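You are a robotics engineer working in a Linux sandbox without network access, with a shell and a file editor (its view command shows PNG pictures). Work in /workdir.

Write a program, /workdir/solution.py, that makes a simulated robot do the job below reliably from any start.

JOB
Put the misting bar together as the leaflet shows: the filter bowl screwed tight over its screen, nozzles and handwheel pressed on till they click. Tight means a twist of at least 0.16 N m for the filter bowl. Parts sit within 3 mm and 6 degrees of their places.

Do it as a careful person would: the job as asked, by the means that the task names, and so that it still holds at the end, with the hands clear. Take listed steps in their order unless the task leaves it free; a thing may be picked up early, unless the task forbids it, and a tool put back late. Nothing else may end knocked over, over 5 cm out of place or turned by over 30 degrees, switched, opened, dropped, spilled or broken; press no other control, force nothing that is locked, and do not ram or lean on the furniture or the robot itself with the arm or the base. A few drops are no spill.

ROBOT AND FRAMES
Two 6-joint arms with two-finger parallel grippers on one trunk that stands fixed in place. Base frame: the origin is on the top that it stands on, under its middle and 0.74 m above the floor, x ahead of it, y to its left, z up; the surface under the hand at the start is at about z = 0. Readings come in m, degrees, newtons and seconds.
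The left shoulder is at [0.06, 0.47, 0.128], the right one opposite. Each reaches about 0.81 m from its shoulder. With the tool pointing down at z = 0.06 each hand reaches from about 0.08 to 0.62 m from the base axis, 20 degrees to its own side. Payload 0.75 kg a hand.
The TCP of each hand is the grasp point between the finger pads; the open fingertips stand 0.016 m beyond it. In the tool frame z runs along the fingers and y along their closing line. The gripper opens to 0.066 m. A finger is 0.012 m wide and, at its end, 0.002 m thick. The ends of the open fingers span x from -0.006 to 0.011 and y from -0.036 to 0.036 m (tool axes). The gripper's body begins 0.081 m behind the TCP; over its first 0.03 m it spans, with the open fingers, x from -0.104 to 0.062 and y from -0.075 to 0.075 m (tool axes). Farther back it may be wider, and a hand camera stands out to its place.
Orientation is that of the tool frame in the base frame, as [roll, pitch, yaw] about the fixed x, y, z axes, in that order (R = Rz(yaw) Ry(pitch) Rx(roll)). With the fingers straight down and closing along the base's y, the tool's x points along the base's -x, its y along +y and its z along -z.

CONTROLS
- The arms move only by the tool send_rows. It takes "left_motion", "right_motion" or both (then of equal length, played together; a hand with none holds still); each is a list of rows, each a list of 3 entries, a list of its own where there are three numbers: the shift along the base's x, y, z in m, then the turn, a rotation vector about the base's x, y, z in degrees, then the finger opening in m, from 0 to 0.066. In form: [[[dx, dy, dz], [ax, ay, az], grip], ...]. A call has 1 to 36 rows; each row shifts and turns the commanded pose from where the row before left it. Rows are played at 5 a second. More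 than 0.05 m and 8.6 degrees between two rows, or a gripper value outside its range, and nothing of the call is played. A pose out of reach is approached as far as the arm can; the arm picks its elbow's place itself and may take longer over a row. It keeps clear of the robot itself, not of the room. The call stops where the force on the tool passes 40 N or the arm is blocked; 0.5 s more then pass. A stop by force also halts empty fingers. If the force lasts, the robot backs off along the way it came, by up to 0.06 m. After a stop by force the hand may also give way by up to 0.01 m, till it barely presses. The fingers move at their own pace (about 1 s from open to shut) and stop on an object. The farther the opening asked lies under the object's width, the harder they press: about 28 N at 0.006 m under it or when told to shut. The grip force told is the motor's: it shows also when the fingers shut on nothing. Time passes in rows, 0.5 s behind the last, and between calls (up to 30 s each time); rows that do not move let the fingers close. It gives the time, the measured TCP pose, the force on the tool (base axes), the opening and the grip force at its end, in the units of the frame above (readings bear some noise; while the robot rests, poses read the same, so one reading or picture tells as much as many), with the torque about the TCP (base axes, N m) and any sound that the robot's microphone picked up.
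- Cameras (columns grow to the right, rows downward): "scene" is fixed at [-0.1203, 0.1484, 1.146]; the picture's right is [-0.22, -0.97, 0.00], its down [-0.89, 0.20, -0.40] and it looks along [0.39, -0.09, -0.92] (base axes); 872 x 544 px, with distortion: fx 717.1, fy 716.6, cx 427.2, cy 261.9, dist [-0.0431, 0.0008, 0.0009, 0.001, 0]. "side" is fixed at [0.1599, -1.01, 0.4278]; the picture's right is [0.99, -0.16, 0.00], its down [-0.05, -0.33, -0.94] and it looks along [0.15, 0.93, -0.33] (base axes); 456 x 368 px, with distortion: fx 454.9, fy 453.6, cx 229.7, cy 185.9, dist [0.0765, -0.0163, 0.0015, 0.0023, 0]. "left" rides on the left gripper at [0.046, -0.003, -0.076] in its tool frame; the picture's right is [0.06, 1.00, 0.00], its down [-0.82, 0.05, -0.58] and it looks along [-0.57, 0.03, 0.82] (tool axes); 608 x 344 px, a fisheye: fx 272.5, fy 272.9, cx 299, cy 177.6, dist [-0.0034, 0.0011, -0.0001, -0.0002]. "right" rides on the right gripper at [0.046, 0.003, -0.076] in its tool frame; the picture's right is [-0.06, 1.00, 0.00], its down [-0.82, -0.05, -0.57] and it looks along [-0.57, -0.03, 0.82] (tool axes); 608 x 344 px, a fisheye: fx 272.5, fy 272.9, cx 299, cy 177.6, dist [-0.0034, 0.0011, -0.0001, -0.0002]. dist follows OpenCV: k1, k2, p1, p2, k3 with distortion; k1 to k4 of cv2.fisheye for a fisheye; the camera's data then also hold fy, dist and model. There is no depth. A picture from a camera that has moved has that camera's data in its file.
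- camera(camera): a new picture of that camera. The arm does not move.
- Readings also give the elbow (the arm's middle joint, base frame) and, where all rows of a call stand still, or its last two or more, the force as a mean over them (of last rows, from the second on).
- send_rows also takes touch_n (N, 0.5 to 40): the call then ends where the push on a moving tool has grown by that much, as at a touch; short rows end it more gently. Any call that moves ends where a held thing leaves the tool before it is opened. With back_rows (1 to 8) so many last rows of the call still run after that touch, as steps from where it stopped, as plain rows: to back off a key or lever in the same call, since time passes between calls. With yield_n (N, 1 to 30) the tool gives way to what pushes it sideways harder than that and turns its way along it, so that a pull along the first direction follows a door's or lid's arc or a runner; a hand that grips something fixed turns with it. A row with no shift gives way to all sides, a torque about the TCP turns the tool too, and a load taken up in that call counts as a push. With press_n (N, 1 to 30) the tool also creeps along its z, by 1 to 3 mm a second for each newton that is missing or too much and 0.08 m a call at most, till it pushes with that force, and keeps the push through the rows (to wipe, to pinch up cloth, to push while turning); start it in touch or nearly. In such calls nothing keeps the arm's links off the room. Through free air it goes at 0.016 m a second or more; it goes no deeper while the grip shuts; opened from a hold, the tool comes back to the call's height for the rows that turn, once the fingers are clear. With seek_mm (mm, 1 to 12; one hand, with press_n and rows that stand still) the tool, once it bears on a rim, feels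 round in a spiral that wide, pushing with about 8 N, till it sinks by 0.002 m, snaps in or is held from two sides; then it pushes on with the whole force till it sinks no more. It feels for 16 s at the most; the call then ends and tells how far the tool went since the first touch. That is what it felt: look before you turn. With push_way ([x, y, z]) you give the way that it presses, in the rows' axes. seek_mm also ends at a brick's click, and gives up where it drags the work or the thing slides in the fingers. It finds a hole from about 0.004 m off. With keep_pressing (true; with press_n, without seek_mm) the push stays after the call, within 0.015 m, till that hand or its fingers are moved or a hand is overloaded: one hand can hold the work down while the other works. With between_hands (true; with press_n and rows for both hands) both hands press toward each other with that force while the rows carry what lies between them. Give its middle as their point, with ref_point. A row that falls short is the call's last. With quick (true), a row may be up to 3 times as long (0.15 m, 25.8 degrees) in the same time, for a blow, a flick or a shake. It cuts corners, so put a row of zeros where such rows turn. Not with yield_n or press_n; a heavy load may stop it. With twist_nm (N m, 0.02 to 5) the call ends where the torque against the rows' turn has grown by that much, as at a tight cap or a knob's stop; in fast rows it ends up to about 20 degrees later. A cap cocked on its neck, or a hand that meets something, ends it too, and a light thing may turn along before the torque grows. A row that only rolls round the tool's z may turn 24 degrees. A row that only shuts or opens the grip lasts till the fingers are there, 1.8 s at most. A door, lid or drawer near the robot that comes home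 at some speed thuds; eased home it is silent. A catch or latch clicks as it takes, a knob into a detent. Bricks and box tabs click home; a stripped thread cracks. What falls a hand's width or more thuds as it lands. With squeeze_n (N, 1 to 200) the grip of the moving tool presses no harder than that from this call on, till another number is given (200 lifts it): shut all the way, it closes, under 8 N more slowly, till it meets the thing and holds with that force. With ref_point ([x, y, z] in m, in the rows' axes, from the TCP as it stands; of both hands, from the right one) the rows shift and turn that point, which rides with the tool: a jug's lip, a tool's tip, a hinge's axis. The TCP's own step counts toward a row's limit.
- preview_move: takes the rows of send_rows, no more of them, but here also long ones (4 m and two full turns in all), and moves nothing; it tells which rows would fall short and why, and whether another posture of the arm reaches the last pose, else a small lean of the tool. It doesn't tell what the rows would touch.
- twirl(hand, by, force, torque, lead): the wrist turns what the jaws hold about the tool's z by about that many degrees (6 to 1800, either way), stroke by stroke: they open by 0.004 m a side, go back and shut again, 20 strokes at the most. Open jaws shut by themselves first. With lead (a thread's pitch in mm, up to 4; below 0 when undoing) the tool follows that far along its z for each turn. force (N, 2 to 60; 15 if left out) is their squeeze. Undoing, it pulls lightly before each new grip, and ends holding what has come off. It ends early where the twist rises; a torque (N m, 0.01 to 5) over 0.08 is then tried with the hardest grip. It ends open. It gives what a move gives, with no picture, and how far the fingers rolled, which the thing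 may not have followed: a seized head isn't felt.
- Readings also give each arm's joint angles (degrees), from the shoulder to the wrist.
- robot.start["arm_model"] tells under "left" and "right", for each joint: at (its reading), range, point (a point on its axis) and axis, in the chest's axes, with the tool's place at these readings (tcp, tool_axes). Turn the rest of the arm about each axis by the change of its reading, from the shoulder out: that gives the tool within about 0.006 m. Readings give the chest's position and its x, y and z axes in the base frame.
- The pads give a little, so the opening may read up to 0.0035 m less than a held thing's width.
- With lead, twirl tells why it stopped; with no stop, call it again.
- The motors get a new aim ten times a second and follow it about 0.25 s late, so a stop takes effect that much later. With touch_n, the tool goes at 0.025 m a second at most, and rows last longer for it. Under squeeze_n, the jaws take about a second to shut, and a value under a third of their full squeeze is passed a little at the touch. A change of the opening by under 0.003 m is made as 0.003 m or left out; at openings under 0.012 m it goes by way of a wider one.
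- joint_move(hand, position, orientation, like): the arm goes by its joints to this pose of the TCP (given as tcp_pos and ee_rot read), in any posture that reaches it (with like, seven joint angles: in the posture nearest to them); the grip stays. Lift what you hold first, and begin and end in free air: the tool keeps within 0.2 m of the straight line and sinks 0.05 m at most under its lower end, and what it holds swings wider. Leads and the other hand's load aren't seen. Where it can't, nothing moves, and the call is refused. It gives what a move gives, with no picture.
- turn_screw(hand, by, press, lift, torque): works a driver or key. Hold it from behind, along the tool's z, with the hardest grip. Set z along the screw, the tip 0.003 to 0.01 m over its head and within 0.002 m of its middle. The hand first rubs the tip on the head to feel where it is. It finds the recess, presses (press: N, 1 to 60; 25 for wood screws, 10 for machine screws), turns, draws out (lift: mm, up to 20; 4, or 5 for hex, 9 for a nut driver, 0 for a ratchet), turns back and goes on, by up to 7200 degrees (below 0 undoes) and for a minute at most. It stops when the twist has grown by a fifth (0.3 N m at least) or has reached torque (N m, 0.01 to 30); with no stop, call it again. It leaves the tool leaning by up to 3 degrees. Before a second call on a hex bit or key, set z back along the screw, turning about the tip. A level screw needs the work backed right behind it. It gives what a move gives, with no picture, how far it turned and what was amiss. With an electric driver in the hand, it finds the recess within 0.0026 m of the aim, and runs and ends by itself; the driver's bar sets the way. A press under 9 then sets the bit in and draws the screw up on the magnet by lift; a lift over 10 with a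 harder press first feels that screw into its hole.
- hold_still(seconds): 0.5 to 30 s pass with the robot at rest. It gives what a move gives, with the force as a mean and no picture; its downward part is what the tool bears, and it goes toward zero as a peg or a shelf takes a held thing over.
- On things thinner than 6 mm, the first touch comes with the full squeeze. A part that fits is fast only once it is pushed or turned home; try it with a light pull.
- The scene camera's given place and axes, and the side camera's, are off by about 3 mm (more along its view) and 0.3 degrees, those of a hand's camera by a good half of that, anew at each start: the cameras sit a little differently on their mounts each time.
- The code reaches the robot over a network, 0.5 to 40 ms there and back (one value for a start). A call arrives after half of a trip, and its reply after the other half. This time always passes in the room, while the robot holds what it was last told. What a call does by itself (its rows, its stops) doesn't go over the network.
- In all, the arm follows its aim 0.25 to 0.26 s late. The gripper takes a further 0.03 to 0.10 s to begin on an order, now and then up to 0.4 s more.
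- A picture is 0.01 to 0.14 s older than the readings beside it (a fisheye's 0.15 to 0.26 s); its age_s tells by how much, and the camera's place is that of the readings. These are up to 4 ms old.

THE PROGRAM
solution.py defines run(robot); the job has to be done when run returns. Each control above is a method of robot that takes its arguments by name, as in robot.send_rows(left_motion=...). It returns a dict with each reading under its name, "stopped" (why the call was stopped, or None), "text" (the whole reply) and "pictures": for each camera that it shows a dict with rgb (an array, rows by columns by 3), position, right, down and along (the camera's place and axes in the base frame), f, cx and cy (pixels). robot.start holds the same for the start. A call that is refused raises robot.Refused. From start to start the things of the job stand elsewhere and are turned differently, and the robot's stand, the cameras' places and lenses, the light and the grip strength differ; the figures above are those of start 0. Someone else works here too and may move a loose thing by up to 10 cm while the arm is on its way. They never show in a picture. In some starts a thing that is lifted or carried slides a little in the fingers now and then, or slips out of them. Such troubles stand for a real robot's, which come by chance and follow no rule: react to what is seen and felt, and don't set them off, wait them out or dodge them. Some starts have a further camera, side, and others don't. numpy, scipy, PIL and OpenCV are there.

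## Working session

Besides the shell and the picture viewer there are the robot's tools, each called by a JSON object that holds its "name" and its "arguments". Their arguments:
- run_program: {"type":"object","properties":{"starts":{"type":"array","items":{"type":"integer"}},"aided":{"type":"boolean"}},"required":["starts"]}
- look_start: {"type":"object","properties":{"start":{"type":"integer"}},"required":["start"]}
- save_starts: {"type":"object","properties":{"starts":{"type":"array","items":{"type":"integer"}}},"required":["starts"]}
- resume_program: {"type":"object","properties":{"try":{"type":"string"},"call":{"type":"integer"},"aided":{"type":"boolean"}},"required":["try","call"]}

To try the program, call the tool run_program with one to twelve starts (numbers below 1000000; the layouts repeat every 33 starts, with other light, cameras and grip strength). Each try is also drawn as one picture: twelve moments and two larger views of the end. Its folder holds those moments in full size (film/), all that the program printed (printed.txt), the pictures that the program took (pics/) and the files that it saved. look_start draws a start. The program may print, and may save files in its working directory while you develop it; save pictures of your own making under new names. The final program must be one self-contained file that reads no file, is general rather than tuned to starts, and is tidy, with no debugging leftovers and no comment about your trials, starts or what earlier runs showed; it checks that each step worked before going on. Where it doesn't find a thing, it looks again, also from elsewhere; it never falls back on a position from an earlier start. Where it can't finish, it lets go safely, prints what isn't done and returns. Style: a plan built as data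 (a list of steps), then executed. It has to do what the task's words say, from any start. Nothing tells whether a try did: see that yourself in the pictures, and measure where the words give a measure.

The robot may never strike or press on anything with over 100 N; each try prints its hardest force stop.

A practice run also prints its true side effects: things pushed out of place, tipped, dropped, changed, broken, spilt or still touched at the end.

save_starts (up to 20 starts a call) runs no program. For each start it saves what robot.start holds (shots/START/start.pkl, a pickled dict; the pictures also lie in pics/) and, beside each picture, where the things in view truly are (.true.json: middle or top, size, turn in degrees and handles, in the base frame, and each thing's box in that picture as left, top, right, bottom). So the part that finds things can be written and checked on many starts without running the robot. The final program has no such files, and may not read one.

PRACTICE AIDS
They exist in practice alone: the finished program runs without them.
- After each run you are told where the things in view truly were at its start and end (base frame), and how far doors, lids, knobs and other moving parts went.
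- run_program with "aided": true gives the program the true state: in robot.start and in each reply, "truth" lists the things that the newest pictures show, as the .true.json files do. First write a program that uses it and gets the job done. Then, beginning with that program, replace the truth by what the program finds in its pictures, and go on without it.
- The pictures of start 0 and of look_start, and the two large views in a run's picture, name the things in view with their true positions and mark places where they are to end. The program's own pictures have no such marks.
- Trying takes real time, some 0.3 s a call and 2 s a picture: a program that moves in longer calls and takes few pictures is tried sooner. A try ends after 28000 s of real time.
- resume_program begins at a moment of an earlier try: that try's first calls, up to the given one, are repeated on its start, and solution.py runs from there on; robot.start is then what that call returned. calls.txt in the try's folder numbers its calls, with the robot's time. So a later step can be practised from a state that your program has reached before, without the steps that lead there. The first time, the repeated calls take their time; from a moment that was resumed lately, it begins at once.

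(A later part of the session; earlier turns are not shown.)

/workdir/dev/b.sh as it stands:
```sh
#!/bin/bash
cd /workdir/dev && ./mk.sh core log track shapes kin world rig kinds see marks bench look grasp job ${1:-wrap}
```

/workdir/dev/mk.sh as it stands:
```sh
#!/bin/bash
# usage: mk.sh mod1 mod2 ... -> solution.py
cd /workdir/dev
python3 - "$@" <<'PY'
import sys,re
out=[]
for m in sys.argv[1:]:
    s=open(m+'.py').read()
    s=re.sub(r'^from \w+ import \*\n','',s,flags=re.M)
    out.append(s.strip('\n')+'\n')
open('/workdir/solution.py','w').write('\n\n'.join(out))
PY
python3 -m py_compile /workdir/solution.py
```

{"name": "resume_program", "arguments": {"try": "044_start263", "call": 383}}

```text
start 263: the program ran to its end; ended at 755 s after 1 calls; force stops 0; side effects: mist nozzle on the floor; picture: runs/045_start263/film.png
truly, at the start (base frame, m): misting pipe middle [0.253, -0.007, 0.04], turned -90.0 degrees; black riser middle [0.385, -0.237, 0.053], turned -90.0 degrees; black riser middle [0.385, -0.289, 0.053], turned -90.0 degrees; black riser middle [0.385, -0.341, 0.053], turned -90.0 degrees; black riser middle [0.385, -0.393, 0.053], turned -90.0 degrees; filter screen middle [0.365, 0.273, 0.037], turned -88.0 degrees; orange mist nozzle middle [0.285, -0.298, 0.018], turned 19.0 degrees; orange mist nozzle middle [0.247, -0.443, 0.015], turned -120.0 degrees; orange mist nozzle middle [0.525, -0.258, 0.01], turned -31.0 degrees; orange mist nozzle middle [0.134, -0.337, 0.01], turned -109.0 degrees; filter bowl middle [0.362, 0.368, 0.04], turned -178.0 degrees; red handwheel middle [0.344, 0.175, 0.014], turned -114.0 degrees; parts board middle [0.34, -0.315, 0.012], turned -90.0 degrees; seed cloth middle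 [0.276, -0.501, 0.024], its own corners [[0.177, -0.481, 0.014], [0.251, -0.509, 0.001], [0.369, -0.518, 0.001], [0.269, -0.46, 0.038]], 14% lying open; parts board middle [0.323, 0.336, 0.004], turned -88.0 degrees
truly, at the end (base frame, m): misting pipe middle [0.253, -0.007, 0.04], turned -90.0 degrees; black riser middle [0.253, -0.151, 0.093], turned -38.0 degrees; black riser middle [0.253, -0.054, 0.092], turned -91.0 degrees; black riser middle [0.253, -0.103, 0.092], turned -19.0 degrees; black riser middle [0.253, -0.007, 0.092], turned -110.0 degrees; filter screen middle [0.252, 0.055, 0.085], turned -128.0 degrees; orange mist nozzle middle [0.283, -0.297, 0.018], turned 57.0 degrees; orange mist nozzle middle [0.247, -0.443, 0.015], turned -120.0 degrees; orange mist nozzle middle [1.021, -0.327, -0.425], turned 28.0 degrees; orange mist nozzle middle [0.253, -0.007, 0.142], turned 9.0 degrees; filter bowl middle [0.252, 0.055, 0.088], turned 132.0 degrees; red handwheel middle [0.252, 0.117, 0.08], turned -136.0 degrees; parts board middle [0.337, -0.316, 0.012], turned -90.0 degrees; leaflet middle [0.53, 0.005, 0.133], turned -90.0 degrees; parts board middle [0.323, 0.336, 0.004], turned -88.0 degrees; seed cloth middle [0.276, -0.501, 0.024], its own corners [[0.177, -0.481, 0.014], [0.251, -0.509, 0.001], [0.369, -0.518, 0.001], [0.269, -0.46, 0.038]], 14% lying open
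time_s: 754.6
left_tcp_pos: [0.3659, 0.4588, 0.3594]
left_ee_rot: [-171.8, 29.6, -174.1]
left_ft_force: [-0.7, 0.0, -0.5]
left_ft_torque: [0.0, -0.02, 0.0]
left_opening: 0.0658
left_grasp_force: 0.0
left_joint angles: [-2.0, -25.3, 0.0, 94.5, 6.4, 80.9, 2.3]
left_elbow: [-0.0141, 0.467, 0.4249]
right_tcp_pos: [0.4948, -0.285, 0.2643]
right_ee_rot: [149.0, -8.6, -164.4]
right_ft_force: [0.3, 0.3, 0.6]
right_ft_torque: [-0.02, -0.01, 0.0]
right_opening: 0.0
right_grasp_force: 23.7
right_joint angles: [10.8, 31.3, 0.0, 43.2, 33.1, 113.1, 8.8]
right_elbow: [0.263, -0.431, 0.3533]
right joints allow a turn about the tool's z of: [160.0, -180.0]
chest position: [-0.0, 0.0001, 0.1279]
chest axes: [[1.0, 0.0, 0.0], [0.0, 1.0, 0.0], [0.0, 0.0, 1.0]]
heard: thud, thud, thud, thud
stopped in row 12 (right hand): the held thing left the tool; the commanded pose is now the measured one
```

```bash
cd /workdir/dev && ./b.sh; d=$(ls -d ../runs/*_start263 | tail -1); ls $d/pics | tail -3; cp $(ls $d/pics/*scene.png | tail -1) a.png
```

```text
429_scene.json
429_scene.png
```

View /workdir/dev/a.png

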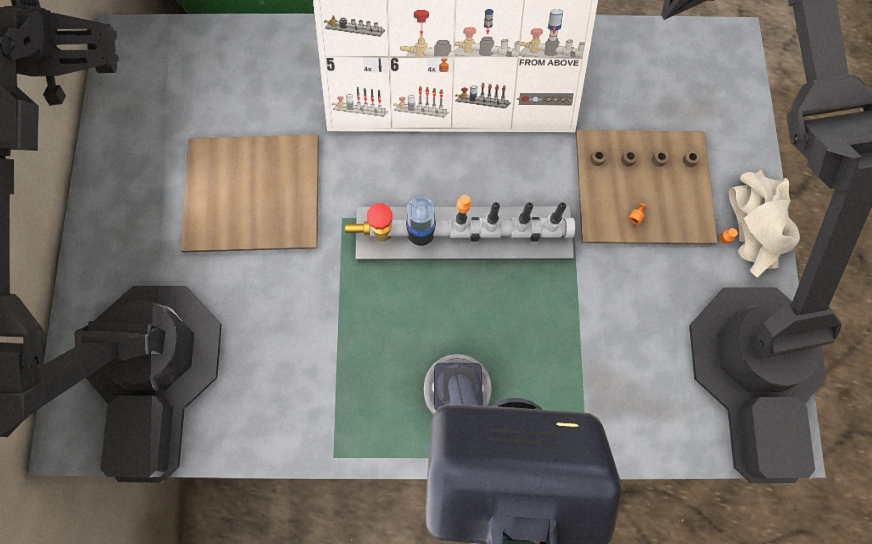

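```bash
cd /workdir/dev && awk '/STEP put the bowl over the screen 0/,/STEP put the bowl over the screen 1/' ../runs/044_start232/out.txt | grep -v "stock\|standing" | cut -c1-125; echo; awk '/STEP put the bowl over the screen 0/,/STEP screw/' ../runs/044_start250/out.txt | grep "grasp\|pre \|shut\|ref\|TROUBLE" | cut -c1-135
```

```text
 412 STEP put the bowl over the screen 0 (real 718 s)
 418       r bowl [344.4 359.6  39.5] tilt 0 head 173 sc 0.78
 418   grasp r bowl [344.4 359.6  39.5] tilt 0 head 173 sc 0.78 left 0.78 slant 0 59.0
 425     pre r bowl [343.5 359.7  40.9] tilt 1 head -163 sc 0.78 0.72 [-0.91  0.07  1.42] #49
 430     at grasp miss [-0.2   0.53 -0.12] F [0.51 0.15 0.77] open 58.8 0.0
 432     shut miss [-0.69  0.31 -1.2 ] F [ 0.05 -0.05  0.61] open 40.5 17.9
 432     ref True 0.8 [ 0.19 -0.15 -0.   -0.34  0.06  0.99] #50
 434   seating left 0.33
 442     held 654 0.18 0.56 [-10.86   3.79   6.7 ] SLID  0.57 #51
 442     pipe left 0.82 135 [ 0.04 -0.02 -0.09  0.45 -0.15  0.21] #52
 445     held 654 0.42 0.42 [-10.96   3.9    5.84]   0.46 #53
 445     pipe left 0.79 124 [-0.04 -0.04 -0.06  0.2  -0.32  0.07] #54
 448     lined up miss [-0.14  0.32  1.2 ] F [-0.07 -0.29  6.05] open 40.5 18.0
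 449       push 0 h 15.15 side [-0.24  0.3 ] [-1.   1.7 14.2] open 40.5
 453     held 654 0.42 0.42 [-10.91   4.11   4.92]   0.44 #55
 453     pipe left 0.78 133 [-0.05 -0.03  0.01  0.42  0.04 -0.06] #56
 464     lined up miss [0.1  0.41 0.82] F [-0.06 -0.76  9.81] open 40.5 18.5
 465       push 0 h 14.66 side [0.23 0.24] [-0.6 -0.2 14.2] open 40.5
 469     held 654 0.4 0.42 [-11.01   4.     4.61]   0.53 #57
 469     pipe left 0.79 129 [-0.05  0.01 -0.01 -0.11 -0.1  -0.07] #58
 472     lined up miss [-0.06  0.18  0.68] F [-0.52  0.37  9.15] open 40.5 18.0
 473       push 0 h 14.46 side [ 0.55 -1.24] [ 0.8  1.  13.9] open 40.5
 477   set down r bowl [500.  400.   31.3] tilt 0 head 0 sc 1.00
 487     held 654 0.46 0.47 [-10.92   3.51   7.52]   0.52 #59
 493 TROUBLE the filter bowl does not go onto its seat 
 493 STEP put the bowl over the screen 1 (real 834 s)

 310   grasp r bowl [413.6 367.2  39.5] tilt 1 head -178 sc 0.73 left 0.39 slant 0 59.0
 315     pre r bowl [414.7 366.8  39.8] tilt 1 head 175 sc 0.73 0.63 [ 1.14 -0.38  0.23] #38
 320     at grasp miss [ 0.66 -0.02  8.19] F [-6.42  3.69 17.48] open 60.5 0.1
 320     shut miss [ 0.66 -0.02  8.19] F [-6.42  3.69 17.48] open 60.5 0.1
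 323 TROUBLE the fingers did not get round the filter bowl as they should 
 342   grasp r bowl [425.  308.4  39. ] tilt 1 head 173 sc 0.75 left 0.39 slant 0 59.0
 349     pre r bowl [424.8 308.1  39.5] tilt 1 head 164 sc 0.75 0.58 [-0.13 -0.25  0.55] #42
 353     at grasp miss [ 0.36 -1.9  -0.45] F [ 0.38 -0.01  0.97] open 59.4 0.1
 355     shut miss [ 0.38 -1.92 -0.66] F [ 0.08 -0.04  1.06] open 41.2 17.2
 355     ref True 0.58 [ 0.4  -0.19  0.02 -0.33  0.11  0.15] #43
```

```bash
cd /workdir/dev && python3 final.py && cp ../solution.py old/final_c.py && cd .. && wc -l solution.py && grep -n -i "#dbg\|open(\|pickle\|truth\|say(\|trial\|start [0-9]\|earlier run\|import os\|import time" solution.py; sed -n 1,30p solution.py
```

```text
undefined []
unused ['run']
unused attrs set()
in edges unused ['eye']
twice [] lines 2445
2445 solution.py
1077:def promising(trials):
1079:    trials = sorted(trials, key=lambda trial: -trial[0])
1080:    tilts = [(sort, round(T[2, 2], 2)) for _, sort, T in trials]
1081:    return [trial for i, trial in enumerate(trials)
1082:            if (i < 4 or tilts[i] not in tilts[:i]) and trial[0] > trials[0][0] - 0.2]
1157:        sight, trials = (seed - self.eye) / (seed - self.eye)[2], []
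1172:            trials += [match(T) for _, _, T in promising(rough)]
1174:        for colour_score, sort, T in promising(trials):
"""Puts the misting bar together: handwheel, filter screen, filter bowl, four risers and four nozzles.

The parts are found by their colours and fitted by their edges to models of their shapes. Views of the pipe tell the
arms' zero errors. PLAN, at the end, lists the steps; each checks its result and is tried again if that is wanting.
Poses are 4 x 4 matrices; lengths are in metres unless they are said to be in mm.
"""
from collections import namedtuple

import cv2
import numpy as np
from scipy.linalg import block_diag
from scipy.sparse.csgraph import dijkstra
from scipy.spatial import ConvexHull
from scipy.spatial.transform import Rotation

# ---- Geometry, cameras and solids ----

MM = 0.001
UP = np.array([0.0, 0.0, 1.0])


def unit(v):
    v = np.asarray(v, float)
    return v / np.maximum(np.linalg.norm(v, axis=-1, keepdims=True), 1e-12)


def turn(w):
    return Rotation.from_rotvec(w).as_matrix()
```

```bash
cd /workdir/dev && grep -c "\boptions\?\b" see.py; sed -i 's/\btrials\b/options/g; s/\btrial\b/option/g' see.py && python3 final.py && cp ../solution.py old/final_c.py && sed -n '1077,1083p;1152,1182p' ../solution.py
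```

```text
0
undefined []
unused ['run']
unused attrs set()
in edges unused ['eye']
twice [] lines 2445
def promising(options):
    """The best few of some (score, sort, pose) and the best at each other tilt, unless they score far worse."""
    options = sorted(options, key=lambda option: -option[0])
    tilts = [(sort, round(T[2, 2], 2)) for _, sort, T in options]
    return [option for i, option in enumerate(options)
            if (i < 4 or tilts[i] not in tilts[:i]) and option[0] > options[0][0] - 0.2]

        fit = locate(self.view, sort.solids, inv(self.C) @ T, cov, up=T[2, :3], others=others, **how)
        return fit.score, self.C @ fit.T

    def examine(self, sorts, seed, cell):
        """The sort and pose that best explain the colour round a point of the table."""
        sight, options = (seed - self.eye) / (seed - self.eye)[2], []
        for sort in sorts:
            top = min(max(apply(T, sort.middle)[2] for T in sort.rests) + sort.reach, 0.7 * self.eye[2])
            stretch = np.linalg.norm(sight) / (1 - 0.7 * top / self.eye[2])
            slack = int(min(sort.reach * stretch * 0.9 / cell, 30))
            half = min(sort.reach * stretch, 100 * cell) + (slack + 6) * cell
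            chart = Chart(self.view, self.C, seed[:2] - half, seed[:2] + half, cell)

            def match(T):
                score, T = chart.match(sort, sort.solids + cup_round(sort, T), self.settled(sort, T), slack)
                return score - min(0.4 * (T[2, 2] - sort.rests[0][2, 2]) ** 2, 0.1), sort, T

            rests = sort.rests + (sort.propped if self.uneven(sort, seed) else [])
            rough = [match(shifted(T, (seed + sight * (apply(T, sort.middle)[2] - seed[2])) * [1, 1, 0]))
                     for T in rests]
            options += [match(T) for _, _, T in promising(rough)]
        results = []
        for colour_score, sort, T in promising(options):
            T = self.settled(sort, T)
            edge_score, T = self.follow(sort, T, self.doubt(sort, T), tries=1, draws=400)
            results.append(((colour_score + edge_score) / 2, sort, T))
        return max(results, key=lambda r: r[0])


# ---- Watching a held part ----
```

{"name": "run_program", "arguments": {"starts": [300,301,302,303,304,305,306,307,308,309,310,311]}}

```text
start 300: the program ran to its end; ended at 970 s after 496 calls; force stops 0; side effects: none; picture: runs/046_start300/film.png
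truly, at the start (base frame, m): misting pipe middle [0.247, 0.008, 0.04], turned -105.0 degrees; black riser middle [0.385, -0.237, 0.053], turned -90.0 degrees; black riser middle [0.385, -0.289, 0.053], turned -90.0 degrees; black riser middle [0.385, -0.341, 0.053], turned -90.0 degrees; black riser middle [0.385, -0.393, 0.053], turned -90.0 degrees; filter screen middle [0.362, 0.269, 0.037], turned -94.0 degrees; orange mist nozzle middle [0.565, -0.265, 0.01], turned 158.0 degrees; orange mist nozzle middle [0.478, -0.45, 0.01], turned -166.0 degrees; orange mist nozzle middle [0.308, -0.432, 0.012], turned -152.0 degrees; orange mist nozzle middle [0.163, -0.303, 0.01], turned 98.0 degrees; filter bowl middle [0.368, 0.364, 0.04], turned 176.0 degrees; red handwheel middle [0.19, 0.235, 0.014], turned 91.0 degrees; parts board middle [0.326, 0.336, 0.004], turned -94.0 degrees; seed cloth middle [0.277, -0.5, 0.024], its own corners [[0.178, -0.481, 0.014], [0.252, -0.509, 0.001], [0.369, -0.518, 0.001], [0.269, -0.46, 0.038]], 14% lying open; parts board middle [0.34, -0.315, 0.012], turned -90.0 degrees
truly, at the end (base frame, m): misting pipe middle [0.247, 0.008, 0.04], turned -105.0 degrees; black riser middle [0.209, -0.131, 0.092], turned -54.0 degrees; black riser middle [0.222, -0.084, 0.092], turned -106.0 degrees; black riser middle [0.247, 0.009, 0.092], turned -116.0 degrees; black riser middle [0.234, -0.037, 0.092], turned -26.0 degrees; filter screen middle [0.263, 0.069, 0.086], turned -129.0 degrees; orange mist nozzle middle [0.247, 0.009, 0.142], turned -25.0 degrees; orange mist nozzle middle [0.209, -0.131, 0.142], turned 173.0 degrees; orange mist nozzle middle [0.222, -0.083, 0.142], turned -95.0 degrees; orange mist nozzle middle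 [0.233, -0.036, 0.142], turned -25.0 degrees; filter bowl middle [0.263, 0.068, 0.088], turned 131.0 degrees; red handwheel middle [0.279, 0.128, 0.08], turned 95.0 degrees; seed cloth middle [0.278, -0.5, 0.022], its own corners [[0.178, -0.48, 0.014], [0.252, -0.509, 0.001], [0.373, -0.524, 0.001], [0.27, -0.461, 0.022]], 15% lying open; parts board middle [0.326, 0.336, 0.004], turned -94.0 degrees; parts board middle [0.338, -0.316, 0.012], turned -90.0 degrees
The filter bowl bears a twist of 0.29 N m.
An attempt to press nozzle 2 on failed: the nozzle is not where it was.
The misting bar is put together. Heard: snap, snap, snap, snap, snap.

start 301: the program ran to its end; ended at 992 s after 510 calls; force stops 0; side effects: none; picture: runs/046_start301/film.png
truly, at the start (base frame, m): misting pipe middle [0.24, 0.01, 0.04], turned -82.0 degrees; black riser middle [0.41, -0.242, 0.053], turned -91.0 degrees; black riser middle [0.408, -0.294, 0.053], turned -91.0 degrees; black riser middle [0.407, -0.346, 0.053], turned -91.0 degrees; black riser middle [0.406, -0.398, 0.053], turned -91.0 degrees; filter screen middle [0.343, 0.267, 0.037], turned -97.0 degrees; orange mist nozzle middle [0.13, -0.344, 0.01], turned -112.0 degrees; orange mist nozzle middle [0.462, -0.318, 0.018], turned -1.0 degrees; orange mist nozzle middle [0.342, -0.075, 0.01], turned 131.0 degrees; orange mist nozzle middle [0.37, -0.174, 0.01], turned 34.0 degrees; filter bowl middle [0.354, 0.361, 0.04], turned 173.0 degrees; red handwheel middle [0.388, 0.43, 0.022], turned 159.0 degrees; seed cloth middle [0.277, -0.5, 0.024], its own corners [[0.178, -0.481, 0.014], [0.252, -0.509, 0.001], [0.369, -0.518, 0.001], [0.269, -0.46, 0.038]], 14% lying open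; parts board middle [0.363, -0.319, 0.012], turned -91.0 degrees; parts board middle [0.311, 0.336, 0.004], turned -97.0 degrees
truly, at the end (base frame, m): misting pipe middle [0.24, 0.01, 0.04], turned -82.0 degrees; black riser middle [0.253, -0.085, 0.092], turned -62.0 degrees; black riser middle [0.247, -0.038, 0.092], turned -84.0 degrees; black riser middle [0.26, -0.133, 0.092], turned 58.0 degrees; black riser middle [0.24, 0.01, 0.092], turned -104.0 degrees; filter screen middle [0.231, 0.071, 0.085], turned -118.0 degrees; orange mist nozzle middle [0.261, -0.133, 0.142], turned -61.0 degrees; orange mist nozzle middle [0.253, -0.085, 0.142], turned -158.0 degrees; orange mist nozzle middle [0.24, 0.011, 0.142], turned -151.0 degrees; orange mist nozzle middle [0.246, -0.038, 0.142], turned -167.0 degrees; filter bowl middle [0.231, 0.071, 0.088], turned 122.0 degrees; red handwheel middle [0.222, 0.133, 0.08], turned 46.0 degrees; seed cloth middle [0.277, -0.5, 0.024], its own corners [[0.178, -0.481, 0.014], [0.252, -0.509, 0.001], [0.369, -0.518, 0.001], [0.269, -0.46, 0.038]], 14% lying open; parts board middle [0.362, -0.319, 0.012], turned -92.0 degrees; parts board middle [0.311, 0.336, 0.004], turned -97.0 degrees
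The filter bowl bears a twist of 0.28 N m.
An attempt to push riser 3 into its socket failed: the riser is not where it was.
The misting bar is put together. Heard: snap, snap, snap, snap, snap.

start 302: the program ran to its end; ended at 961 s after 508 calls; force stops 0; side effects: none; picture: runs/046_start302/film.png
truly, at the start (base frame, m): misting pipe middle [0.264, 0.008, 0.04], turned -89.0 degrees; black riser middle [0.385, -0.237, 0.053], turned -90.0 degrees; black riser middle [0.385, -0.289, 0.053], turned -90.0 degrees; black riser middle [0.385, -0.341, 0.053], turned -90.0 degrees; black riser middle [0.385, -0.393, 0.053], turned -90.0 degrees; filter screen middle [0.351, 0.269, 0.037], turned -90.0 degrees; orange mist nozzle middle [0.375, -0.12, 0.01], turned 169.0 degrees; orange mist nozzle middle [0.342, -0.421, 0.018], turned -172.0 degrees; orange mist nozzle middle [0.484, -0.239, 0.01], turned 47.0 degrees; orange mist nozzle middle [0.172, -0.229, 0.01], turned -151.0 degrees; filter bowl middle [0.351, 0.364, 0.04], turned 180.0 degrees; red handwheel middle [0.496, 0.295, 0.014], turned -31.0 degrees; parts board middle [0.311, 0.334, 0.004], turned -90.0 degrees; parts board middle [0.34, -0.315, 0.012], turned -90.0 degrees; seed cloth middle [0.277, -0.5, 0.024], its own corners [[0.178, -0.481, 0.014], [0.252, -0.509, 0.001], [0.369, -0.518, 0.001], [0.269, -0.46, 0.038]], 14% lying open
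truly, at the end (base frame, m): misting pipe middle [0.264, 0.008, 0.04], turned -89.0 degrees; black riser middle [0.267, -0.136, 0.092], turned -38.0 degrees; black riser middle [0.264, 0.008, 0.092], turned -109.0 degrees; black riser middle [0.266, -0.088, 0.092], turned -19.0 degrees; black riser middle [0.265, -0.039, 0.092], turned -89.0 degrees; filter screen middle [0.263, 0.07, 0.085], turned -119.0 degrees; orange mist nozzle middle [0.267, -0.136, 0.142], turned -39.0 degrees; orange mist nozzle middle [0.264, 0.008, 0.142], turned 16.0 degrees; orange mist nozzle middle [0.265, -0.039, 0.142], turned 3.0 degrees; orange mist nozzle middle [0.266, -0.088, 0.142], turned -20.0 degrees; filter bowl middle [0.263, 0.07, 0.088], turned 126.0 degrees; red handwheel middle [0.262, 0.132, 0.08], turned -140.0 degrees; seed cloth middle [0.277, -0.5, 0.024], its own corners [[0.178, -0.481, 0.014], [0.252, -0.509, 0.001], [0.369, -0.518, 0.001], [0.269, -0.46, 0.038]], 14% lying open; parts board middle [0.311, 0.334, 0.004], turned -90.0 degrees; parts board middle [0.337, -0.315, 0.012], turned -90.0 degrees
The filter bowl bears a twist of 0.35 N m.
The misting bar is put together. Heard: snap, snap, snap, snap, snap.

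start 303: the program ran to its end; ended at 854 s after 447 calls; force stops 0; side effects: none; picture: runs/046_start303/film.png
truly, at the start (base frame, m): misting pipe middle [0.249, -0.001, 0.04], turned -82.0 degrees; black riser middle [0.385, -0.237, 0.053], turned -90.0 degrees; black riser middle [0.385, -0.289, 0.053], turned -90.0 degrees; black riser middle [0.385, -0.341, 0.053], turned -90.0 degrees; black riser middle [0.385, -0.393, 0.053], turned -90.0 degrees; filter screen middle [0.38, 0.265, 0.037], turned -90.0 degrees; orange mist nozzle middle [0.415, -0.469, 0.01], turned 131.0 degrees; orange mist nozzle middle [0.196, -0.245, 0.01], turned -45.0 degrees; orange mist nozzle middle [0.424, -0.234, 0.018], turned -41.0 degrees; orange mist nozzle middle [0.124, -0.319, 0.01], turned -131.0 degrees; filter bowl middle [0.38, 0.36, 0.04], turned 180.0 degrees; red handwheel middle [0.143, 0.257, 0.014], turned -151.0 degrees; parts board middle [0.34, 0.33, 0.004], turned -90.0 degrees; seed cloth middle [0.276, -0.501, 0.024], its own corners [[0.177, -0.481, 0.014], [0.251, -0.509, 0.001], [0.369, -0.518, 0.001], [0.269, -0.46, 0.038]], 14% lying open; parts board middle [0.34, -0.315, 0.012], turned -90.0 degrees
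truly, at the end (base frame, m): misting pipe middle [0.249, -0.001, 0.04], turned -82.0 degrees; black riser middle [0.267, -0.144, 0.092], turned -31.0 degrees; black riser middle [0.261, -0.096, 0.092], turned -83.0 degrees; black riser middle [0.255, -0.049, 0.092], turned -83.0 degrees; black riser middle [0.248, -0.001, 0.092], turned -102.0 degrees; filter screen middle [0.24, 0.061, 0.085], turned -122.0 degrees; orange mist nozzle middle [0.248, 0.0, 0.142], turned -96.0 degrees; orange mist nozzle middle [0.267, -0.144, 0.142], turned -32.0 degrees; orange mist nozzle middle [0.255, -0.049, 0.142], turned 176.0 degrees; orange mist nozzle middle [0.261, -0.096, 0.142], turned -176.0 degrees; filter bowl middle [0.24, 0.061, 0.088], turned 138.0 degrees; red handwheel middle [0.232, 0.122, 0.08], turned -133.0 degrees; seed cloth middle [0.276, -0.501, 0.024], its own corners [[0.177, -0.481, 0.014], [0.251, -0.509, 0.001], [0.369, -0.518, 0.001], [0.269, -0.46, 0.038]], 14% lying open; parts board middle [0.34, 0.33, 0.004], turned -90.0 degrees; parts board middle [0.338, -0.316, 0.012], turned -90.0 degrees
The filter bowl bears a twist of 0.36 N m.
The misting bar is put together. Heard: snap, snap, snap, snap, snap.

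start 304: the program ran to its end; ended at 978 s after 500 calls; force stops 0; side effects: none; picture: runs/046_start304/film.png
truly, at the start (base frame, m): misting pipe middle [0.257, 0.016, 0.04], turned -89.0 degrees; black riser middle [0.385, -0.237, 0.053], turned -90.0 degrees; black riser middle [0.385, -0.289, 0.053], turned -90.0 degrees; black riser middle [0.385, -0.341, 0.053], turned -90.0 degrees; black riser middle [0.385, -0.393, 0.053], turned -90.0 degrees; filter screen middle [0.372, 0.274, 0.037], turned -92.0 degrees; orange mist nozzle middle [0.509, -0.424, 0.01], turned -130.0 degrees; orange mist nozzle middle [0.355, -0.074, 0.01], turned 74.0 degrees; orange mist nozzle middle [0.537, -0.256, 0.01], turned 32.0 degrees; orange mist nozzle middle [0.133, -0.259, 0.01], turned -55.0 degrees; filter bowl middle [0.376, 0.369, 0.04], turned 178.0 degrees; red handwheel middle [0.35, 0.115, 0.014], turned -77.0 degrees; parts board middle [0.34, -0.315, 0.012], turned -90.0 degrees; seed cloth middle [0.276, -0.501, 0.024], its own corners [[0.177, -0.481, 0.014], [0.251, -0.509, 0.001], [0.369, -0.518, 0.001], [0.269, -0.46, 0.038]], 14% lying open; parts board middle [0.335, 0.34, 0.004], turned -92.0 degrees
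truly, at the end (base frame, m): misting pipe middle [0.257, 0.016, 0.04], turned -89.0 degrees; black riser middle [0.259, -0.128, 0.092], turned -38.0 degrees; black riser middle [0.259, -0.08, 0.092], turned -91.0 degrees; black riser middle [0.257, -0.032, 0.092], turned -104.0 degrees; black riser middle [0.257, 0.016, 0.092], turned -109.0 degrees; filter screen middle [0.257, 0.078, 0.087], turned -126.0 degrees; orange mist nozzle middle [0.256, -0.032, 0.142], turned -31.0 degrees; orange mist nozzle middle [0.259, -0.08, 0.142], turned -170.0 degrees; orange mist nozzle middle [0.259, -0.128, 0.142], turned -63.0 degrees; orange mist nozzle middle [0.257, 0.016, 0.142], turned -18.0 degrees; filter bowl middle [0.257, 0.078, 0.088], turned 138.0 degrees; red handwheel middle [0.256, 0.14, 0.08], turned -116.0 degrees; seed cloth middle [0.276, -0.501, 0.024], its own corners [[0.177, -0.481, 0.014], [0.251, -0.509, 0.001], [0.369, -0.518, 0.001], [0.269, -0.46, 0.038]], 14% lying open; parts board middle [0.335, 0.34, 0.004], turned -92.0 degrees; parts board middle [0.339, -0.316, 0.012], turned -91.0 degrees
The filter bowl bears a twist of 0.33 N m.
An attempt to press nozzle 1 on failed: stopped in row 1 (right hand): the held thing left the tool; the commanded pose is now the measured one.
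An attempt to press nozzle 2 on failed: stopped in row 11 (right hand): the held thing left the tool; the commanded pose is now the measured one.
The misting bar is put together. Heard: snap, snap, thud, snap, snap, snap.

start 305: the program ran to its end; ended at 895 s after 477 calls; force stops 0; side effects: none; picture: runs/046_start305/film.png
truly, at the start (base frame, m): misting pipe middle [0.311, 0.014, 0.04], turned -89.0 degrees; black riser middle [0.435, -0.237, 0.053], turned -90.0 degrees; black riser middle [0.435, -0.289, 0.053], turned -90.0 degrees; black riser middle [0.435, -0.341, 0.053], turned -90.0 degrees; black riser middle [0.435, -0.393, 0.053], turned -90.0 degrees; filter screen middle [0.43, 0.265, 0.037], turned -90.0 degrees; orange mist nozzle middle [0.531, -0.258, 0.01], turned -170.0 degrees; orange mist nozzle middle [0.297, -0.275, 0.018], turned 85.0 degrees; orange mist nozzle middle [0.334, -0.213, 0.018], turned 126.0 degrees; orange mist nozzle middle [0.583, -0.277, 0.01], turned -115.0 degrees; filter bowl middle [0.43, 0.36, 0.04], turned 180.0 degrees; red handwheel middle [0.418, 0.044, 0.014], turned 159.0 degrees; parts board middle [0.39, -0.315, 0.012], turned -90.0 degrees; parts board middle [0.39, 0.33, 0.004], turned -90.0 degrees; seed cloth middle [0.326, -0.501, 0.024], its own corners [[0.227, -0.481, 0.014], [0.301, -0.509, 0.001], [0.419, -0.518, 0.001], [0.319, -0.46, 0.038]], 14% lying open; leaflet middle [0.58, 0.005, 0.133], turned -90.0 degrees
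truly, at the end (base frame, m): misting pipe middle [0.311, 0.014, 0.04], turned -89.0 degrees; black riser middle [0.313, -0.129, 0.092], turned -39.0 degrees; black riser middle [0.312, -0.033, 0.092], turned -90.0 degrees; black riser middle [0.313, -0.081, 0.092], turned -19.0 degrees; black riser middle [0.311, 0.015, 0.092], turned -110.0 degrees; filter screen middle [0.31, 0.077, 0.086], turned -119.0 degrees; orange mist nozzle middle [0.314, -0.081, 0.142], turned -179.0 degrees; orange mist nozzle middle [0.311, 0.015, 0.142], turned 176.0 degrees; orange mist nozzle middle [0.313, -0.129, 0.142], turned -178.0 degrees; orange mist nozzle middle [0.311, -0.033, 0.142], turned 170.0 degrees; filter bowl middle [0.31, 0.077, 0.088], turned 142.0 degrees; red handwheel middle [0.309, 0.139, 0.08], turned 160.0 degrees; seed cloth middle [0.326, -0.501, 0.024], its own corners [[0.227, -0.481, 0.014], [0.301, -0.509, 0.001], [0.419, -0.518, 0.001], [0.319, -0.46, 0.038]], 14% lying open; parts board middle [0.39, 0.33, 0.004], turned -90.0 degrees; parts board middle [0.387, -0.316, 0.012], turned -90.0 degrees
The filter bowl bears a twist of 0.28 N m.
The misting bar is put together. Heard: snap, snap, snap, snap, snap.

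start 306: the program ran to its end; ended at 846 s after 443 calls; force stops 0; side effects: none; picture: runs/046_start306/film.png
truly, at the start (base frame, m): misting pipe middle [0.255, 0.021, 0.04], turned -90.0 degrees; black riser middle [0.385, -0.237, 0.053], turned -90.0 degrees; black riser middle [0.385, -0.289, 0.053], turned -90.0 degrees; black riser middle [0.385, -0.341, 0.053], turned -90.0 degrees; black riser middle [0.385, -0.393, 0.053], turned -90.0 degrees; filter screen middle [0.38, 0.265, 0.037], turned -90.0 degrees; orange mist nozzle middle [0.5, -0.43, 0.01], turned 112.0 degrees; orange mist nozzle middle [0.245, -0.213, 0.018], turned -54.0 degrees; orange mist nozzle middle [0.425, -0.378, 0.018], turned -19.0 degrees; orange mist nozzle middle [0.144, -0.238, 0.01], turned -59.0 degrees; filter bowl middle [0.38, 0.36, 0.04], turned 180.0 degrees; red handwheel middle [0.308, 0.43, 0.022], turned -108.0 degrees; parts board middle [0.34, 0.33, 0.004], turned -90.0 degrees; seed cloth middle [0.276, -0.501, 0.024], its own corners [[0.177, -0.481, 0.014], [0.251, -0.509, 0.001], [0.369, -0.518, 0.001], [0.269, -0.46, 0.038]], 14% lying open; parts board middle [0.34, -0.315, 0.012], turned -90.0 degrees
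truly, at the end (base frame, m): misting pipe middle [0.255, 0.021, 0.04], turned -90.0 degrees; black riser middle [0.254, -0.026, 0.092], turned -91.0 degrees; black riser middle [0.254, -0.123, 0.092], turned -31.0 degrees; black riser middle [0.255, -0.075, 0.092], turned -90.0 degrees; black riser middle [0.255, 0.021, 0.092], turned -109.0 degrees; filter screen middle [0.255, 0.083, 0.085], turned -120.0 degrees; orange mist nozzle middle [0.255, -0.075, 0.142], turned -20.0 degrees; orange mist nozzle middle [0.255, -0.123, 0.142], turned -6.0 degrees; orange mist nozzle middle [0.254, -0.026, 0.142], turned -31.0 degrees; orange mist nozzle middle [0.255, 0.021, 0.142], turned -14.0 degrees; filter bowl middle [0.255, 0.083, 0.088], turned 140.0 degrees; red handwheel middle [0.255, 0.145, 0.08], turned -159.0 degrees; seed cloth middle [0.276, -0.501, 0.024], its own corners [[0.177, -0.481, 0.014], [0.251, -0.509, 0.001], [0.369, -0.518, 0.001], [0.269, -0.46, 0.038]], 14% lying open; parts board middle [0.34, 0.33, 0.004], turned -90.0 degrees; parts board middle [0.337, -0.316, 0.012], turned -91.0 degrees
The filter bowl bears a twist of 0.39 N m.
The misting bar is put together. Heard: snap, snap, snap, snap, snap.

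start 307: the program ran to its end; ended at 931 s after 486 calls; force stops 0; side effects: none; picture: runs/046_start307/film.png
truly, at the start (base frame, m): misting pipe middle [0.293, 0.015, 0.04], turned -86.0 degrees; black riser middle [0.435, -0.237, 0.053], turned -90.0 degrees; black riser middle [0.435, -0.289, 0.053], turned -90.0 degrees; black riser middle [0.435, -0.341, 0.053], turned -90.0 degrees; black riser middle [0.435, -0.393, 0.053], turned -90.0 degrees; filter screen middle [0.43, 0.265, 0.037], turned -90.0 degrees; orange mist nozzle middle [0.416, 0.044, 0.01], turned -111.0 degrees; orange mist nozzle middle [0.4, -0.07, 0.01], turned 71.0 degrees; orange mist nozzle middle [0.399, -0.018, 0.01], turned -176.0 degrees; orange mist nozzle middle [0.435, -0.128, 0.01], turned -111.0 degrees; filter bowl middle [0.43, 0.36, 0.04], turned 180.0 degrees; red handwheel middle [0.538, 0.304, 0.014], turned -121.0 degrees; leaflet middle [0.58, 0.005, 0.133], turned -90.0 degrees; parts board middle [0.39, -0.315, 0.012], turned -90.0 degrees; parts board middle [0.39, 0.33, 0.004], turned -90.0 degrees; seed cloth middle [0.326, -0.501, 0.024], its own corners [[0.227, -0.481, 0.014], [0.301, -0.509, 0.001], [0.419, -0.518, 0.001], [0.319, -0.46, 0.038]], 14% lying open
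truly, at the end (base frame, m): misting pipe middle [0.293, 0.015, 0.04], turned -86.0 degrees; black riser middle [0.303, -0.129, 0.092], turned -35.0 degrees; black riser middle [0.299, -0.081, 0.092], turned -86.0 degrees; black riser middle [0.293, 0.015, 0.092], turned -107.0 degrees; black riser middle [0.296, -0.033, 0.092], turned -7.0 degrees; filter screen middle [0.289, 0.076, 0.086], turned -116.0 degrees; orange mist nozzle middle [0.299, -0.081, 0.142], turned 180.0 degrees; orange mist nozzle middle [0.296, -0.033, 0.142], turned -175.0 degrees; orange mist nozzle middle [0.303, -0.129, 0.142], turned 173.0 degrees; orange mist nozzle middle [0.293, 0.015, 0.142], turned -157.0 degrees; filter bowl middle [0.289, 0.077, 0.088], turned 117.0 degrees; red handwheel middle [0.285, 0.139, 0.08], turned 122.0 degrees; seed cloth middle [0.326, -0.501, 0.024], its own corners [[0.227, -0.481, 0.014], [0.301, -0.509, 0.001], [0.419, -0.518, 0.001], [0.319, -0.46, 0.038]], 14% lying open; parts board middle [0.39, 0.33, 0.004], turned -90.0 degrees; parts board middle [0.39, -0.315, 0.012], turned -90.0 degrees
The filter bowl bears a twist of 0.39 N m.
The misting bar is put together. Heard: snap, snap, snap, snap, snap.

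start 308: the program ran to its end; ended at 970 s after 490 calls; force stops 0; side effects: none; picture: runs/046_start308/film.png
truly, at the start (base frame, m): misting pipe middle [0.279, 0.008, 0.04], turned -94.0 degrees; black riser middle [0.385, -0.237, 0.053], turned -90.0 degrees; black riser middle [0.385, -0.289, 0.053], turned -90.0 degrees; black riser middle [0.385, -0.341, 0.053], turned -90.0 degrees; black riser middle [0.385, -0.393, 0.053], turned -90.0 degrees; filter screen middle [0.38, 0.265, 0.037], turned -90.0 degrees; orange mist nozzle middle [0.372, -0.121, 0.01], turned -160.0 degrees; orange mist nozzle middle [0.569, -0.364, 0.01], turned -110.0 degrees; orange mist nozzle middle [0.218, -0.348, 0.015], turned 174.0 degrees; orange mist nozzle middle [0.35, -0.368, 0.018], turned -41.0 degrees; filter bowl middle [0.38, 0.36, 0.04], turned 180.0 degrees; red handwheel middle [0.19, 0.305, 0.014], turned 142.0 degrees; seed cloth middle [0.276, -0.501, 0.024], its own corners [[0.177, -0.481, 0.014], [0.251, -0.509, 0.001], [0.369, -0.518, 0.001], [0.269, -0.46, 0.038]], 14% lying open; parts board middle [0.34, -0.315, 0.012], turned -90.0 degrees; parts board middle [0.34, 0.33, 0.004], turned -90.0 degrees
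truly, at the end (base frame, m): misting pipe middle [0.279, 0.008, 0.04], turned -94.0 degrees; black riser middle [0.268, -0.135, 0.092], turned -38.0 degrees; black riser middle [0.275, -0.039, 0.092], turned -96.0 degrees; black riser middle [0.271, -0.087, 0.092], turned -24.0 degrees; black riser middle [0.279, 0.009, 0.092], turned -130.0 degrees; filter screen middle [0.283, 0.072, 0.085], turned -131.0 degrees; orange mist nozzle middle [0.276, -0.039, 0.142], turned -161.0 degrees; orange mist nozzle middle [0.278, 0.01, 0.142], turned -25.0 degrees; orange mist nozzle middle [0.271, -0.087, 0.142], turned -160.0 degrees; orange mist nozzle middle [0.268, -0.135, 0.142], turned -46.0 degrees; filter bowl middle [0.284, 0.071, 0.088], turned 120.0 degrees; red handwheel middle [0.288, 0.133, 0.08], turned 137.0 degrees; seed cloth middle [0.276, -0.501, 0.024], its own corners [[0.177, -0.481, 0.014], [0.251, -0.509, 0.001], [0.369, -0.518, 0.001], [0.269, -0.46, 0.038]], 14% lying open; parts board middle [0.34, 0.33, 0.004], turned -90.0 degrees; parts board middle [0.339, -0.316, 0.012], turned -90.0 degrees
The filter bowl bears a twist of 0.39 N m.
The misting bar is put together. Heard: snap, snap, snap, snap, snap.

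start 309: the program ran to its end; ended at 853 s after 442 calls; force stops 0; side effects: none; picture: runs/046_start309/film.png
truly, at the start (base frame, m): misting pipe middle [0.231, 0.002, 0.04], turned -93.0 degrees; black riser middle [0.402, -0.246, 0.053], turned -91.0 degrees; black riser middle [0.401, -0.298, 0.053], turned -91.0 degrees; black riser middle [0.4, -0.35, 0.053], turned -91.0 degrees; black riser middle [0.399, -0.402, 0.053], turned -91.0 degrees; filter screen middle [0.38, 0.265, 0.037], turned -90.0 degrees; orange mist nozzle middle [0.37, -0.164, 0.01], turned 107.0 degrees; orange mist nozzle middle [0.223, -0.26, 0.01], turned 97.0 degrees; orange mist nozzle middle [0.294, -0.303, 0.018], turned 44.0 degrees; orange mist nozzle middle [0.438, -0.305, 0.018], turned 17.0 degrees; filter bowl middle [0.38, 0.36, 0.04], turned 180.0 degrees; red handwheel middle [0.529, 0.252, 0.014], turned 95.0 degrees; leaflet middle [0.53, 0.005, 0.133], turned -90.0 degrees; seed cloth middle [0.276, -0.501, 0.024], its own corners [[0.177, -0.481, 0.014], [0.251, -0.509, 0.001], [0.369, -0.518, 0.001], [0.269, -0.46, 0.038]], 14% lying open; parts board middle [0.356, -0.323, 0.012], turned -91.0 degrees; parts board middle [0.34, 0.33, 0.004], turned -90.0 degrees
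truly, at the end (base frame, m): misting pipe middle [0.231, 0.002, 0.04], turned -93.0 degrees; black riser middle [0.224, -0.142, 0.092], turned -54.0 degrees; black riser middle [0.229, -0.046, 0.092], turned -94.0 degrees; black riser middle [0.231, 0.003, 0.092], turned -130.0 degrees; black riser middle [0.226, -0.094, 0.092], turned -13.0 degrees; filter screen middle [0.234, 0.064, 0.087], turned -131.0 degrees; orange mist nozzle middle [0.229, -0.046, 0.142], turned -24.0 degrees; orange mist nozzle middle [0.231, 0.003, 0.142], turned -23.0 degrees; orange mist nozzle middle [0.224, -0.142, 0.142], turned -44.0 degrees; orange mist nozzle middle [0.226, -0.094, 0.142], turned -10.0 degrees; filter bowl middle [0.234, 0.064, 0.088], turned 129.0 degrees; red handwheel middle [0.238, 0.126, 0.08], turned 1.0 degrees; seed cloth middle [0.276, -0.501, 0.024], its own corners [[0.177, -0.481, 0.014], [0.251, -0.509, 0.001], [0.369, -0.518, 0.001], [0.269, -0.46, 0.038]], 14% lying open; parts board middle [0.34, 0.33, 0.004], turned -90.0 degrees; parts board middle [0.354, -0.324, 0.012], turned -91.0 degrees
The filter bowl bears a twist of 0.29 N m.
The misting bar is put together. Heard: snap, snap, snap, snap, snap.

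start 310: the program ran to its end; ended at 855 s after 444 calls; force stops 0; side effects: none; picture: runs/046_start310/film.png
truly, at the start (base frame, m): misting pipe middle [0.268, 0.021, 0.04], turned -92.0 degrees; black riser middle [0.385, -0.237, 0.053], turned -90.0 degrees; black riser middle [0.385, -0.289, 0.053], turned -90.0 degrees; black riser middle [0.385, -0.341, 0.053], turned -90.0 degrees; black riser middle [0.385, -0.393, 0.053], turned -90.0 degrees; filter screen middle [0.369, 0.274, 0.037], turned -93.0 degrees; orange mist nozzle middle [0.207, -0.213, 0.01], turned -68.0 degrees; orange mist nozzle middle [0.269, -0.446, 0.01], turned -72.0 degrees; orange mist nozzle middle [0.184, -0.267, 0.01], turned 101.0 degrees; orange mist nozzle middle [0.362, -0.161, 0.01], turned 32.0 degrees; filter bowl middle [0.374, 0.369, 0.04], turned 177.0 degrees; red handwheel middle [0.268, 0.275, 0.022], turned -122.0 degrees; leaflet middle [0.53, 0.005, 0.133], turned -90.0 degrees; parts board middle [0.34, -0.315, 0.012], turned -90.0 degrees; seed cloth middle [0.277, -0.5, 0.024], its own corners [[0.178, -0.481, 0.014], [0.252, -0.509, 0.001], [0.369, -0.518, 0.001], [0.269, -0.46, 0.038]], 14% lying open; parts board middle [0.332, 0.341, 0.004], turned -93.0 degrees
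truly, at the end (base frame, m): misting pipe middle [0.268, 0.021, 0.04], turned -92.0 degrees; black riser middle [0.265, -0.074, 0.092], turned -93.0 degrees; black riser middle [0.263, -0.123, 0.092], turned -33.0 degrees; black riser middle [0.266, -0.027, 0.092], turned -92.0 degrees; black riser middle [0.268, 0.021, 0.092], turned -93.0 degrees; filter screen middle [0.27, 0.084, 0.087], turned -122.0 degrees; orange mist nozzle middle [0.268, 0.021, 0.142], turned -22.0 degrees; orange mist nozzle middle [0.262, -0.122, 0.142], turned 70.0 degrees; orange mist nozzle middle [0.266, -0.027, 0.142], turned -16.0 degrees; orange mist nozzle middle [0.265, -0.074, 0.142], turned -172.0 degrees; filter bowl middle [0.27, 0.084, 0.088], turned 114.0 degrees; red handwheel middle [0.273, 0.145, 0.08], turned -125.0 degrees; seed cloth middle [0.273, -0.501, 0.021], its own corners [[0.175, -0.485, 0.014], [0.251, -0.509, 0.001], [0.367, -0.519, 0.001], [0.256, -0.462, 0.017]], 14% lying open; parts board middle [0.332, 0.341, 0.004], turned -93.0 degrees; parts board middle [0.338, -0.316, 0.012], turned -90.0 degrees
The filter bowl bears a twist of 0.38 N m.
The misting bar is put together. Heard: snap, snap, snap, snap, snap.

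start 311: the program ran to its end; ended at 813 s after 420 calls; force stops 0; side effects: none; picture: runs/046_start311/film.png
truly, at the start (base frame, m): misting pipe middle [0.247, 0.0, 0.04], turned -78.0 degrees; black riser middle [0.385, -0.237, 0.053], turned -90.0 degrees; black riser middle [0.385, -0.289, 0.053], turned -90.0 degrees; black riser middle [0.385, -0.341, 0.053], turned -90.0 degrees; black riser middle [0.385, -0.393, 0.053], turned -90.0 degrees; filter screen middle [0.38, 0.265, 0.037], turned -90.0 degrees; orange mist nozzle middle [0.526, -0.37, 0.01], turned 127.0 degrees; orange mist nozzle middle [0.26, -0.393, 0.018], turned 166.0 degrees; orange mist nozzle middle [0.214, -0.275, 0.01], turned -29.0 degrees; orange mist nozzle middle [0.16, -0.272, 0.01], turned 168.0 degrees; filter bowl middle [0.38, 0.36, 0.04], turned 180.0 degrees; red handwheel middle [0.286, 0.365, 0.022], turned -153.0 degrees; parts board middle [0.34, 0.33, 0.004], turned -90.0 degrees; seed cloth middle [0.276, -0.501, 0.024], its own corners [[0.177, -0.481, 0.014], [0.251, -0.509, 0.001], [0.369, -0.518, 0.001], [0.269, -0.46, 0.038]], 14% lying open; parts board middle [0.34, -0.315, 0.012], turned -90.0 degrees
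truly, at the end (base frame, m): misting pipe middle [0.247, -0.001, 0.04], turned -78.0 degrees; black riser middle [0.257, -0.047, 0.092], turned -78.0 degrees; black riser middle [0.276, -0.141, 0.092], turned -18.0 degrees; black riser middle [0.267, -0.094, 0.092], turned -79.0 degrees; black riser middle [0.247, 0.0, 0.092], turned -98.0 degrees; filter screen middle [0.235, 0.06, 0.085], turned -128.0 degrees; orange mist nozzle middle [0.247, 0.001, 0.142], turned -148.0 degrees; orange mist nozzle middle [0.267, -0.094, 0.142], turned -167.0 degrees; orange mist nozzle middle [0.257, -0.047, 0.142], turned -168.0 degrees; orange mist nozzle middle [0.276, -0.141, 0.142], turned -38.0 degrees; filter bowl middle [0.234, 0.061, 0.088], turned 135.0 degrees; red handwheel middle [0.222, 0.121, 0.08], turned -111.0 degrees; seed cloth middle [0.276, -0.501, 0.024], its own corners [[0.177, -0.481, 0.014], [0.251, -0.509, 0.001], [0.369, -0.518, 0.001], [0.269, -0.46, 0.038]], 14% lying open; parts board middle [0.34, 0.33, 0.004], turned -90.0 degrees; parts board middle [0.337, -0.316, 0.012], turned -90.0 degrees
The filter bowl bears a twist of 0.30 N m.
The misting bar is put together. Heard: snap, snap, snap, snap, snap.
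```

```bash
cd /workdir && cmp solution.py dev/old/final_c.py && cmp solution.py runs/046_start300/solution.py && echo same; python3 - <<'E'
import numpy as np
# pipe x,y,turn | nozzles | screen, bowl, wheel (mm, true end positions)
D={300:((247,8,-105),[(247,9),(209,-131),(222,-83),(233,-36)],[(263,69),(263,68),(279,128)]),
301:((240,10,-82),[(261,-133),(253,-85),(240,11),(246,-38)],[(231,71),(231,71),(222,133)]),
302:((264,8,-89),[(267,-136),(264,8),(265,-39),(266,-88)],[(263,70),(263,70),(262,132)]),
303:((249,-1,-82),[(248,0),(267,-144),(255,-49),(261,-96)],[(240,61),(240,61),(232,122)]),
304:((257,16,-89),[(256,-32),(259,-80),(259,-128),(257,16)],[(257,78),(257,78),(256,140)]),
305:((311,14,-89),[(314,-81),(311,15),(313,-129),(311,-33)],[(310,77),(310,77),(309,139)]),
306:((255,21,-90),[(255,-75),(255,-123),(254,-26),(255,21)],[(255,83),(255,83),(255,145)]),
307:((293,15,-86),[(299,-81),(296,-33),(303,-129),(293,15)],[(289,76),(289,77),(285,139)]),
308:((279,8,-94),[(276,-39),(278,10),(271,-87),(268,-135)],[(283,72),(284,71),(288,133)]),
309:((231,2,-93),[(229,-46),(231,3),(224,-142),(226,-94)],[(234,64),(234,64),(238,126)]),
310:((268,21,-92),[(268,21),(262,-122),(266,-27),(265,-74)],[(270,84),(270,84),(273,145)]),
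311:((247,-1,-78),[(247,1),(267,-94),(257,-47),(276,-141)],[(235,60),(234,61),(222,121)])}
for s,((x,y,a),N,O) in D.items():
    u=np.array([np.cos(np.radians(a)),np.sin(np.radians(a))]); P=np.array([x,y])+np.outer(np.array([0,48,96,144,-62,-124])-.5,u)
    e=lambda L:max(np.linalg.norm(P-p,axis=1).min() for p in L)
    print(s,'nozzles %.1f mm, others %.1f mm'%(e(N),e(O)))
E
```

```text
same
300 nozzles 2.5 mm, others 0.7 mm
301 nozzles 1.4 mm, others 0.9 mm
302 nozzles 0.7 mm, others 0.5 mm
303 nozzles 2.2 mm, others 0.4 mm
304 nozzles 1.9 mm, others 1.3 mm
305 nozzles 1.4 mm, others 0.5 mm
306 nozzles 1.1 mm, others 0.5 mm
307 nozzles 1.0 mm, others 1.4 mm
308 nozzles 1.8 mm, others 1.7 mm
309 nozzles 0.9 mm, others 0.6 mm
310 nozzles 1.1 mm, others 0.8 mm
311 nozzles 1.5 mm, others 1.0 mm
```

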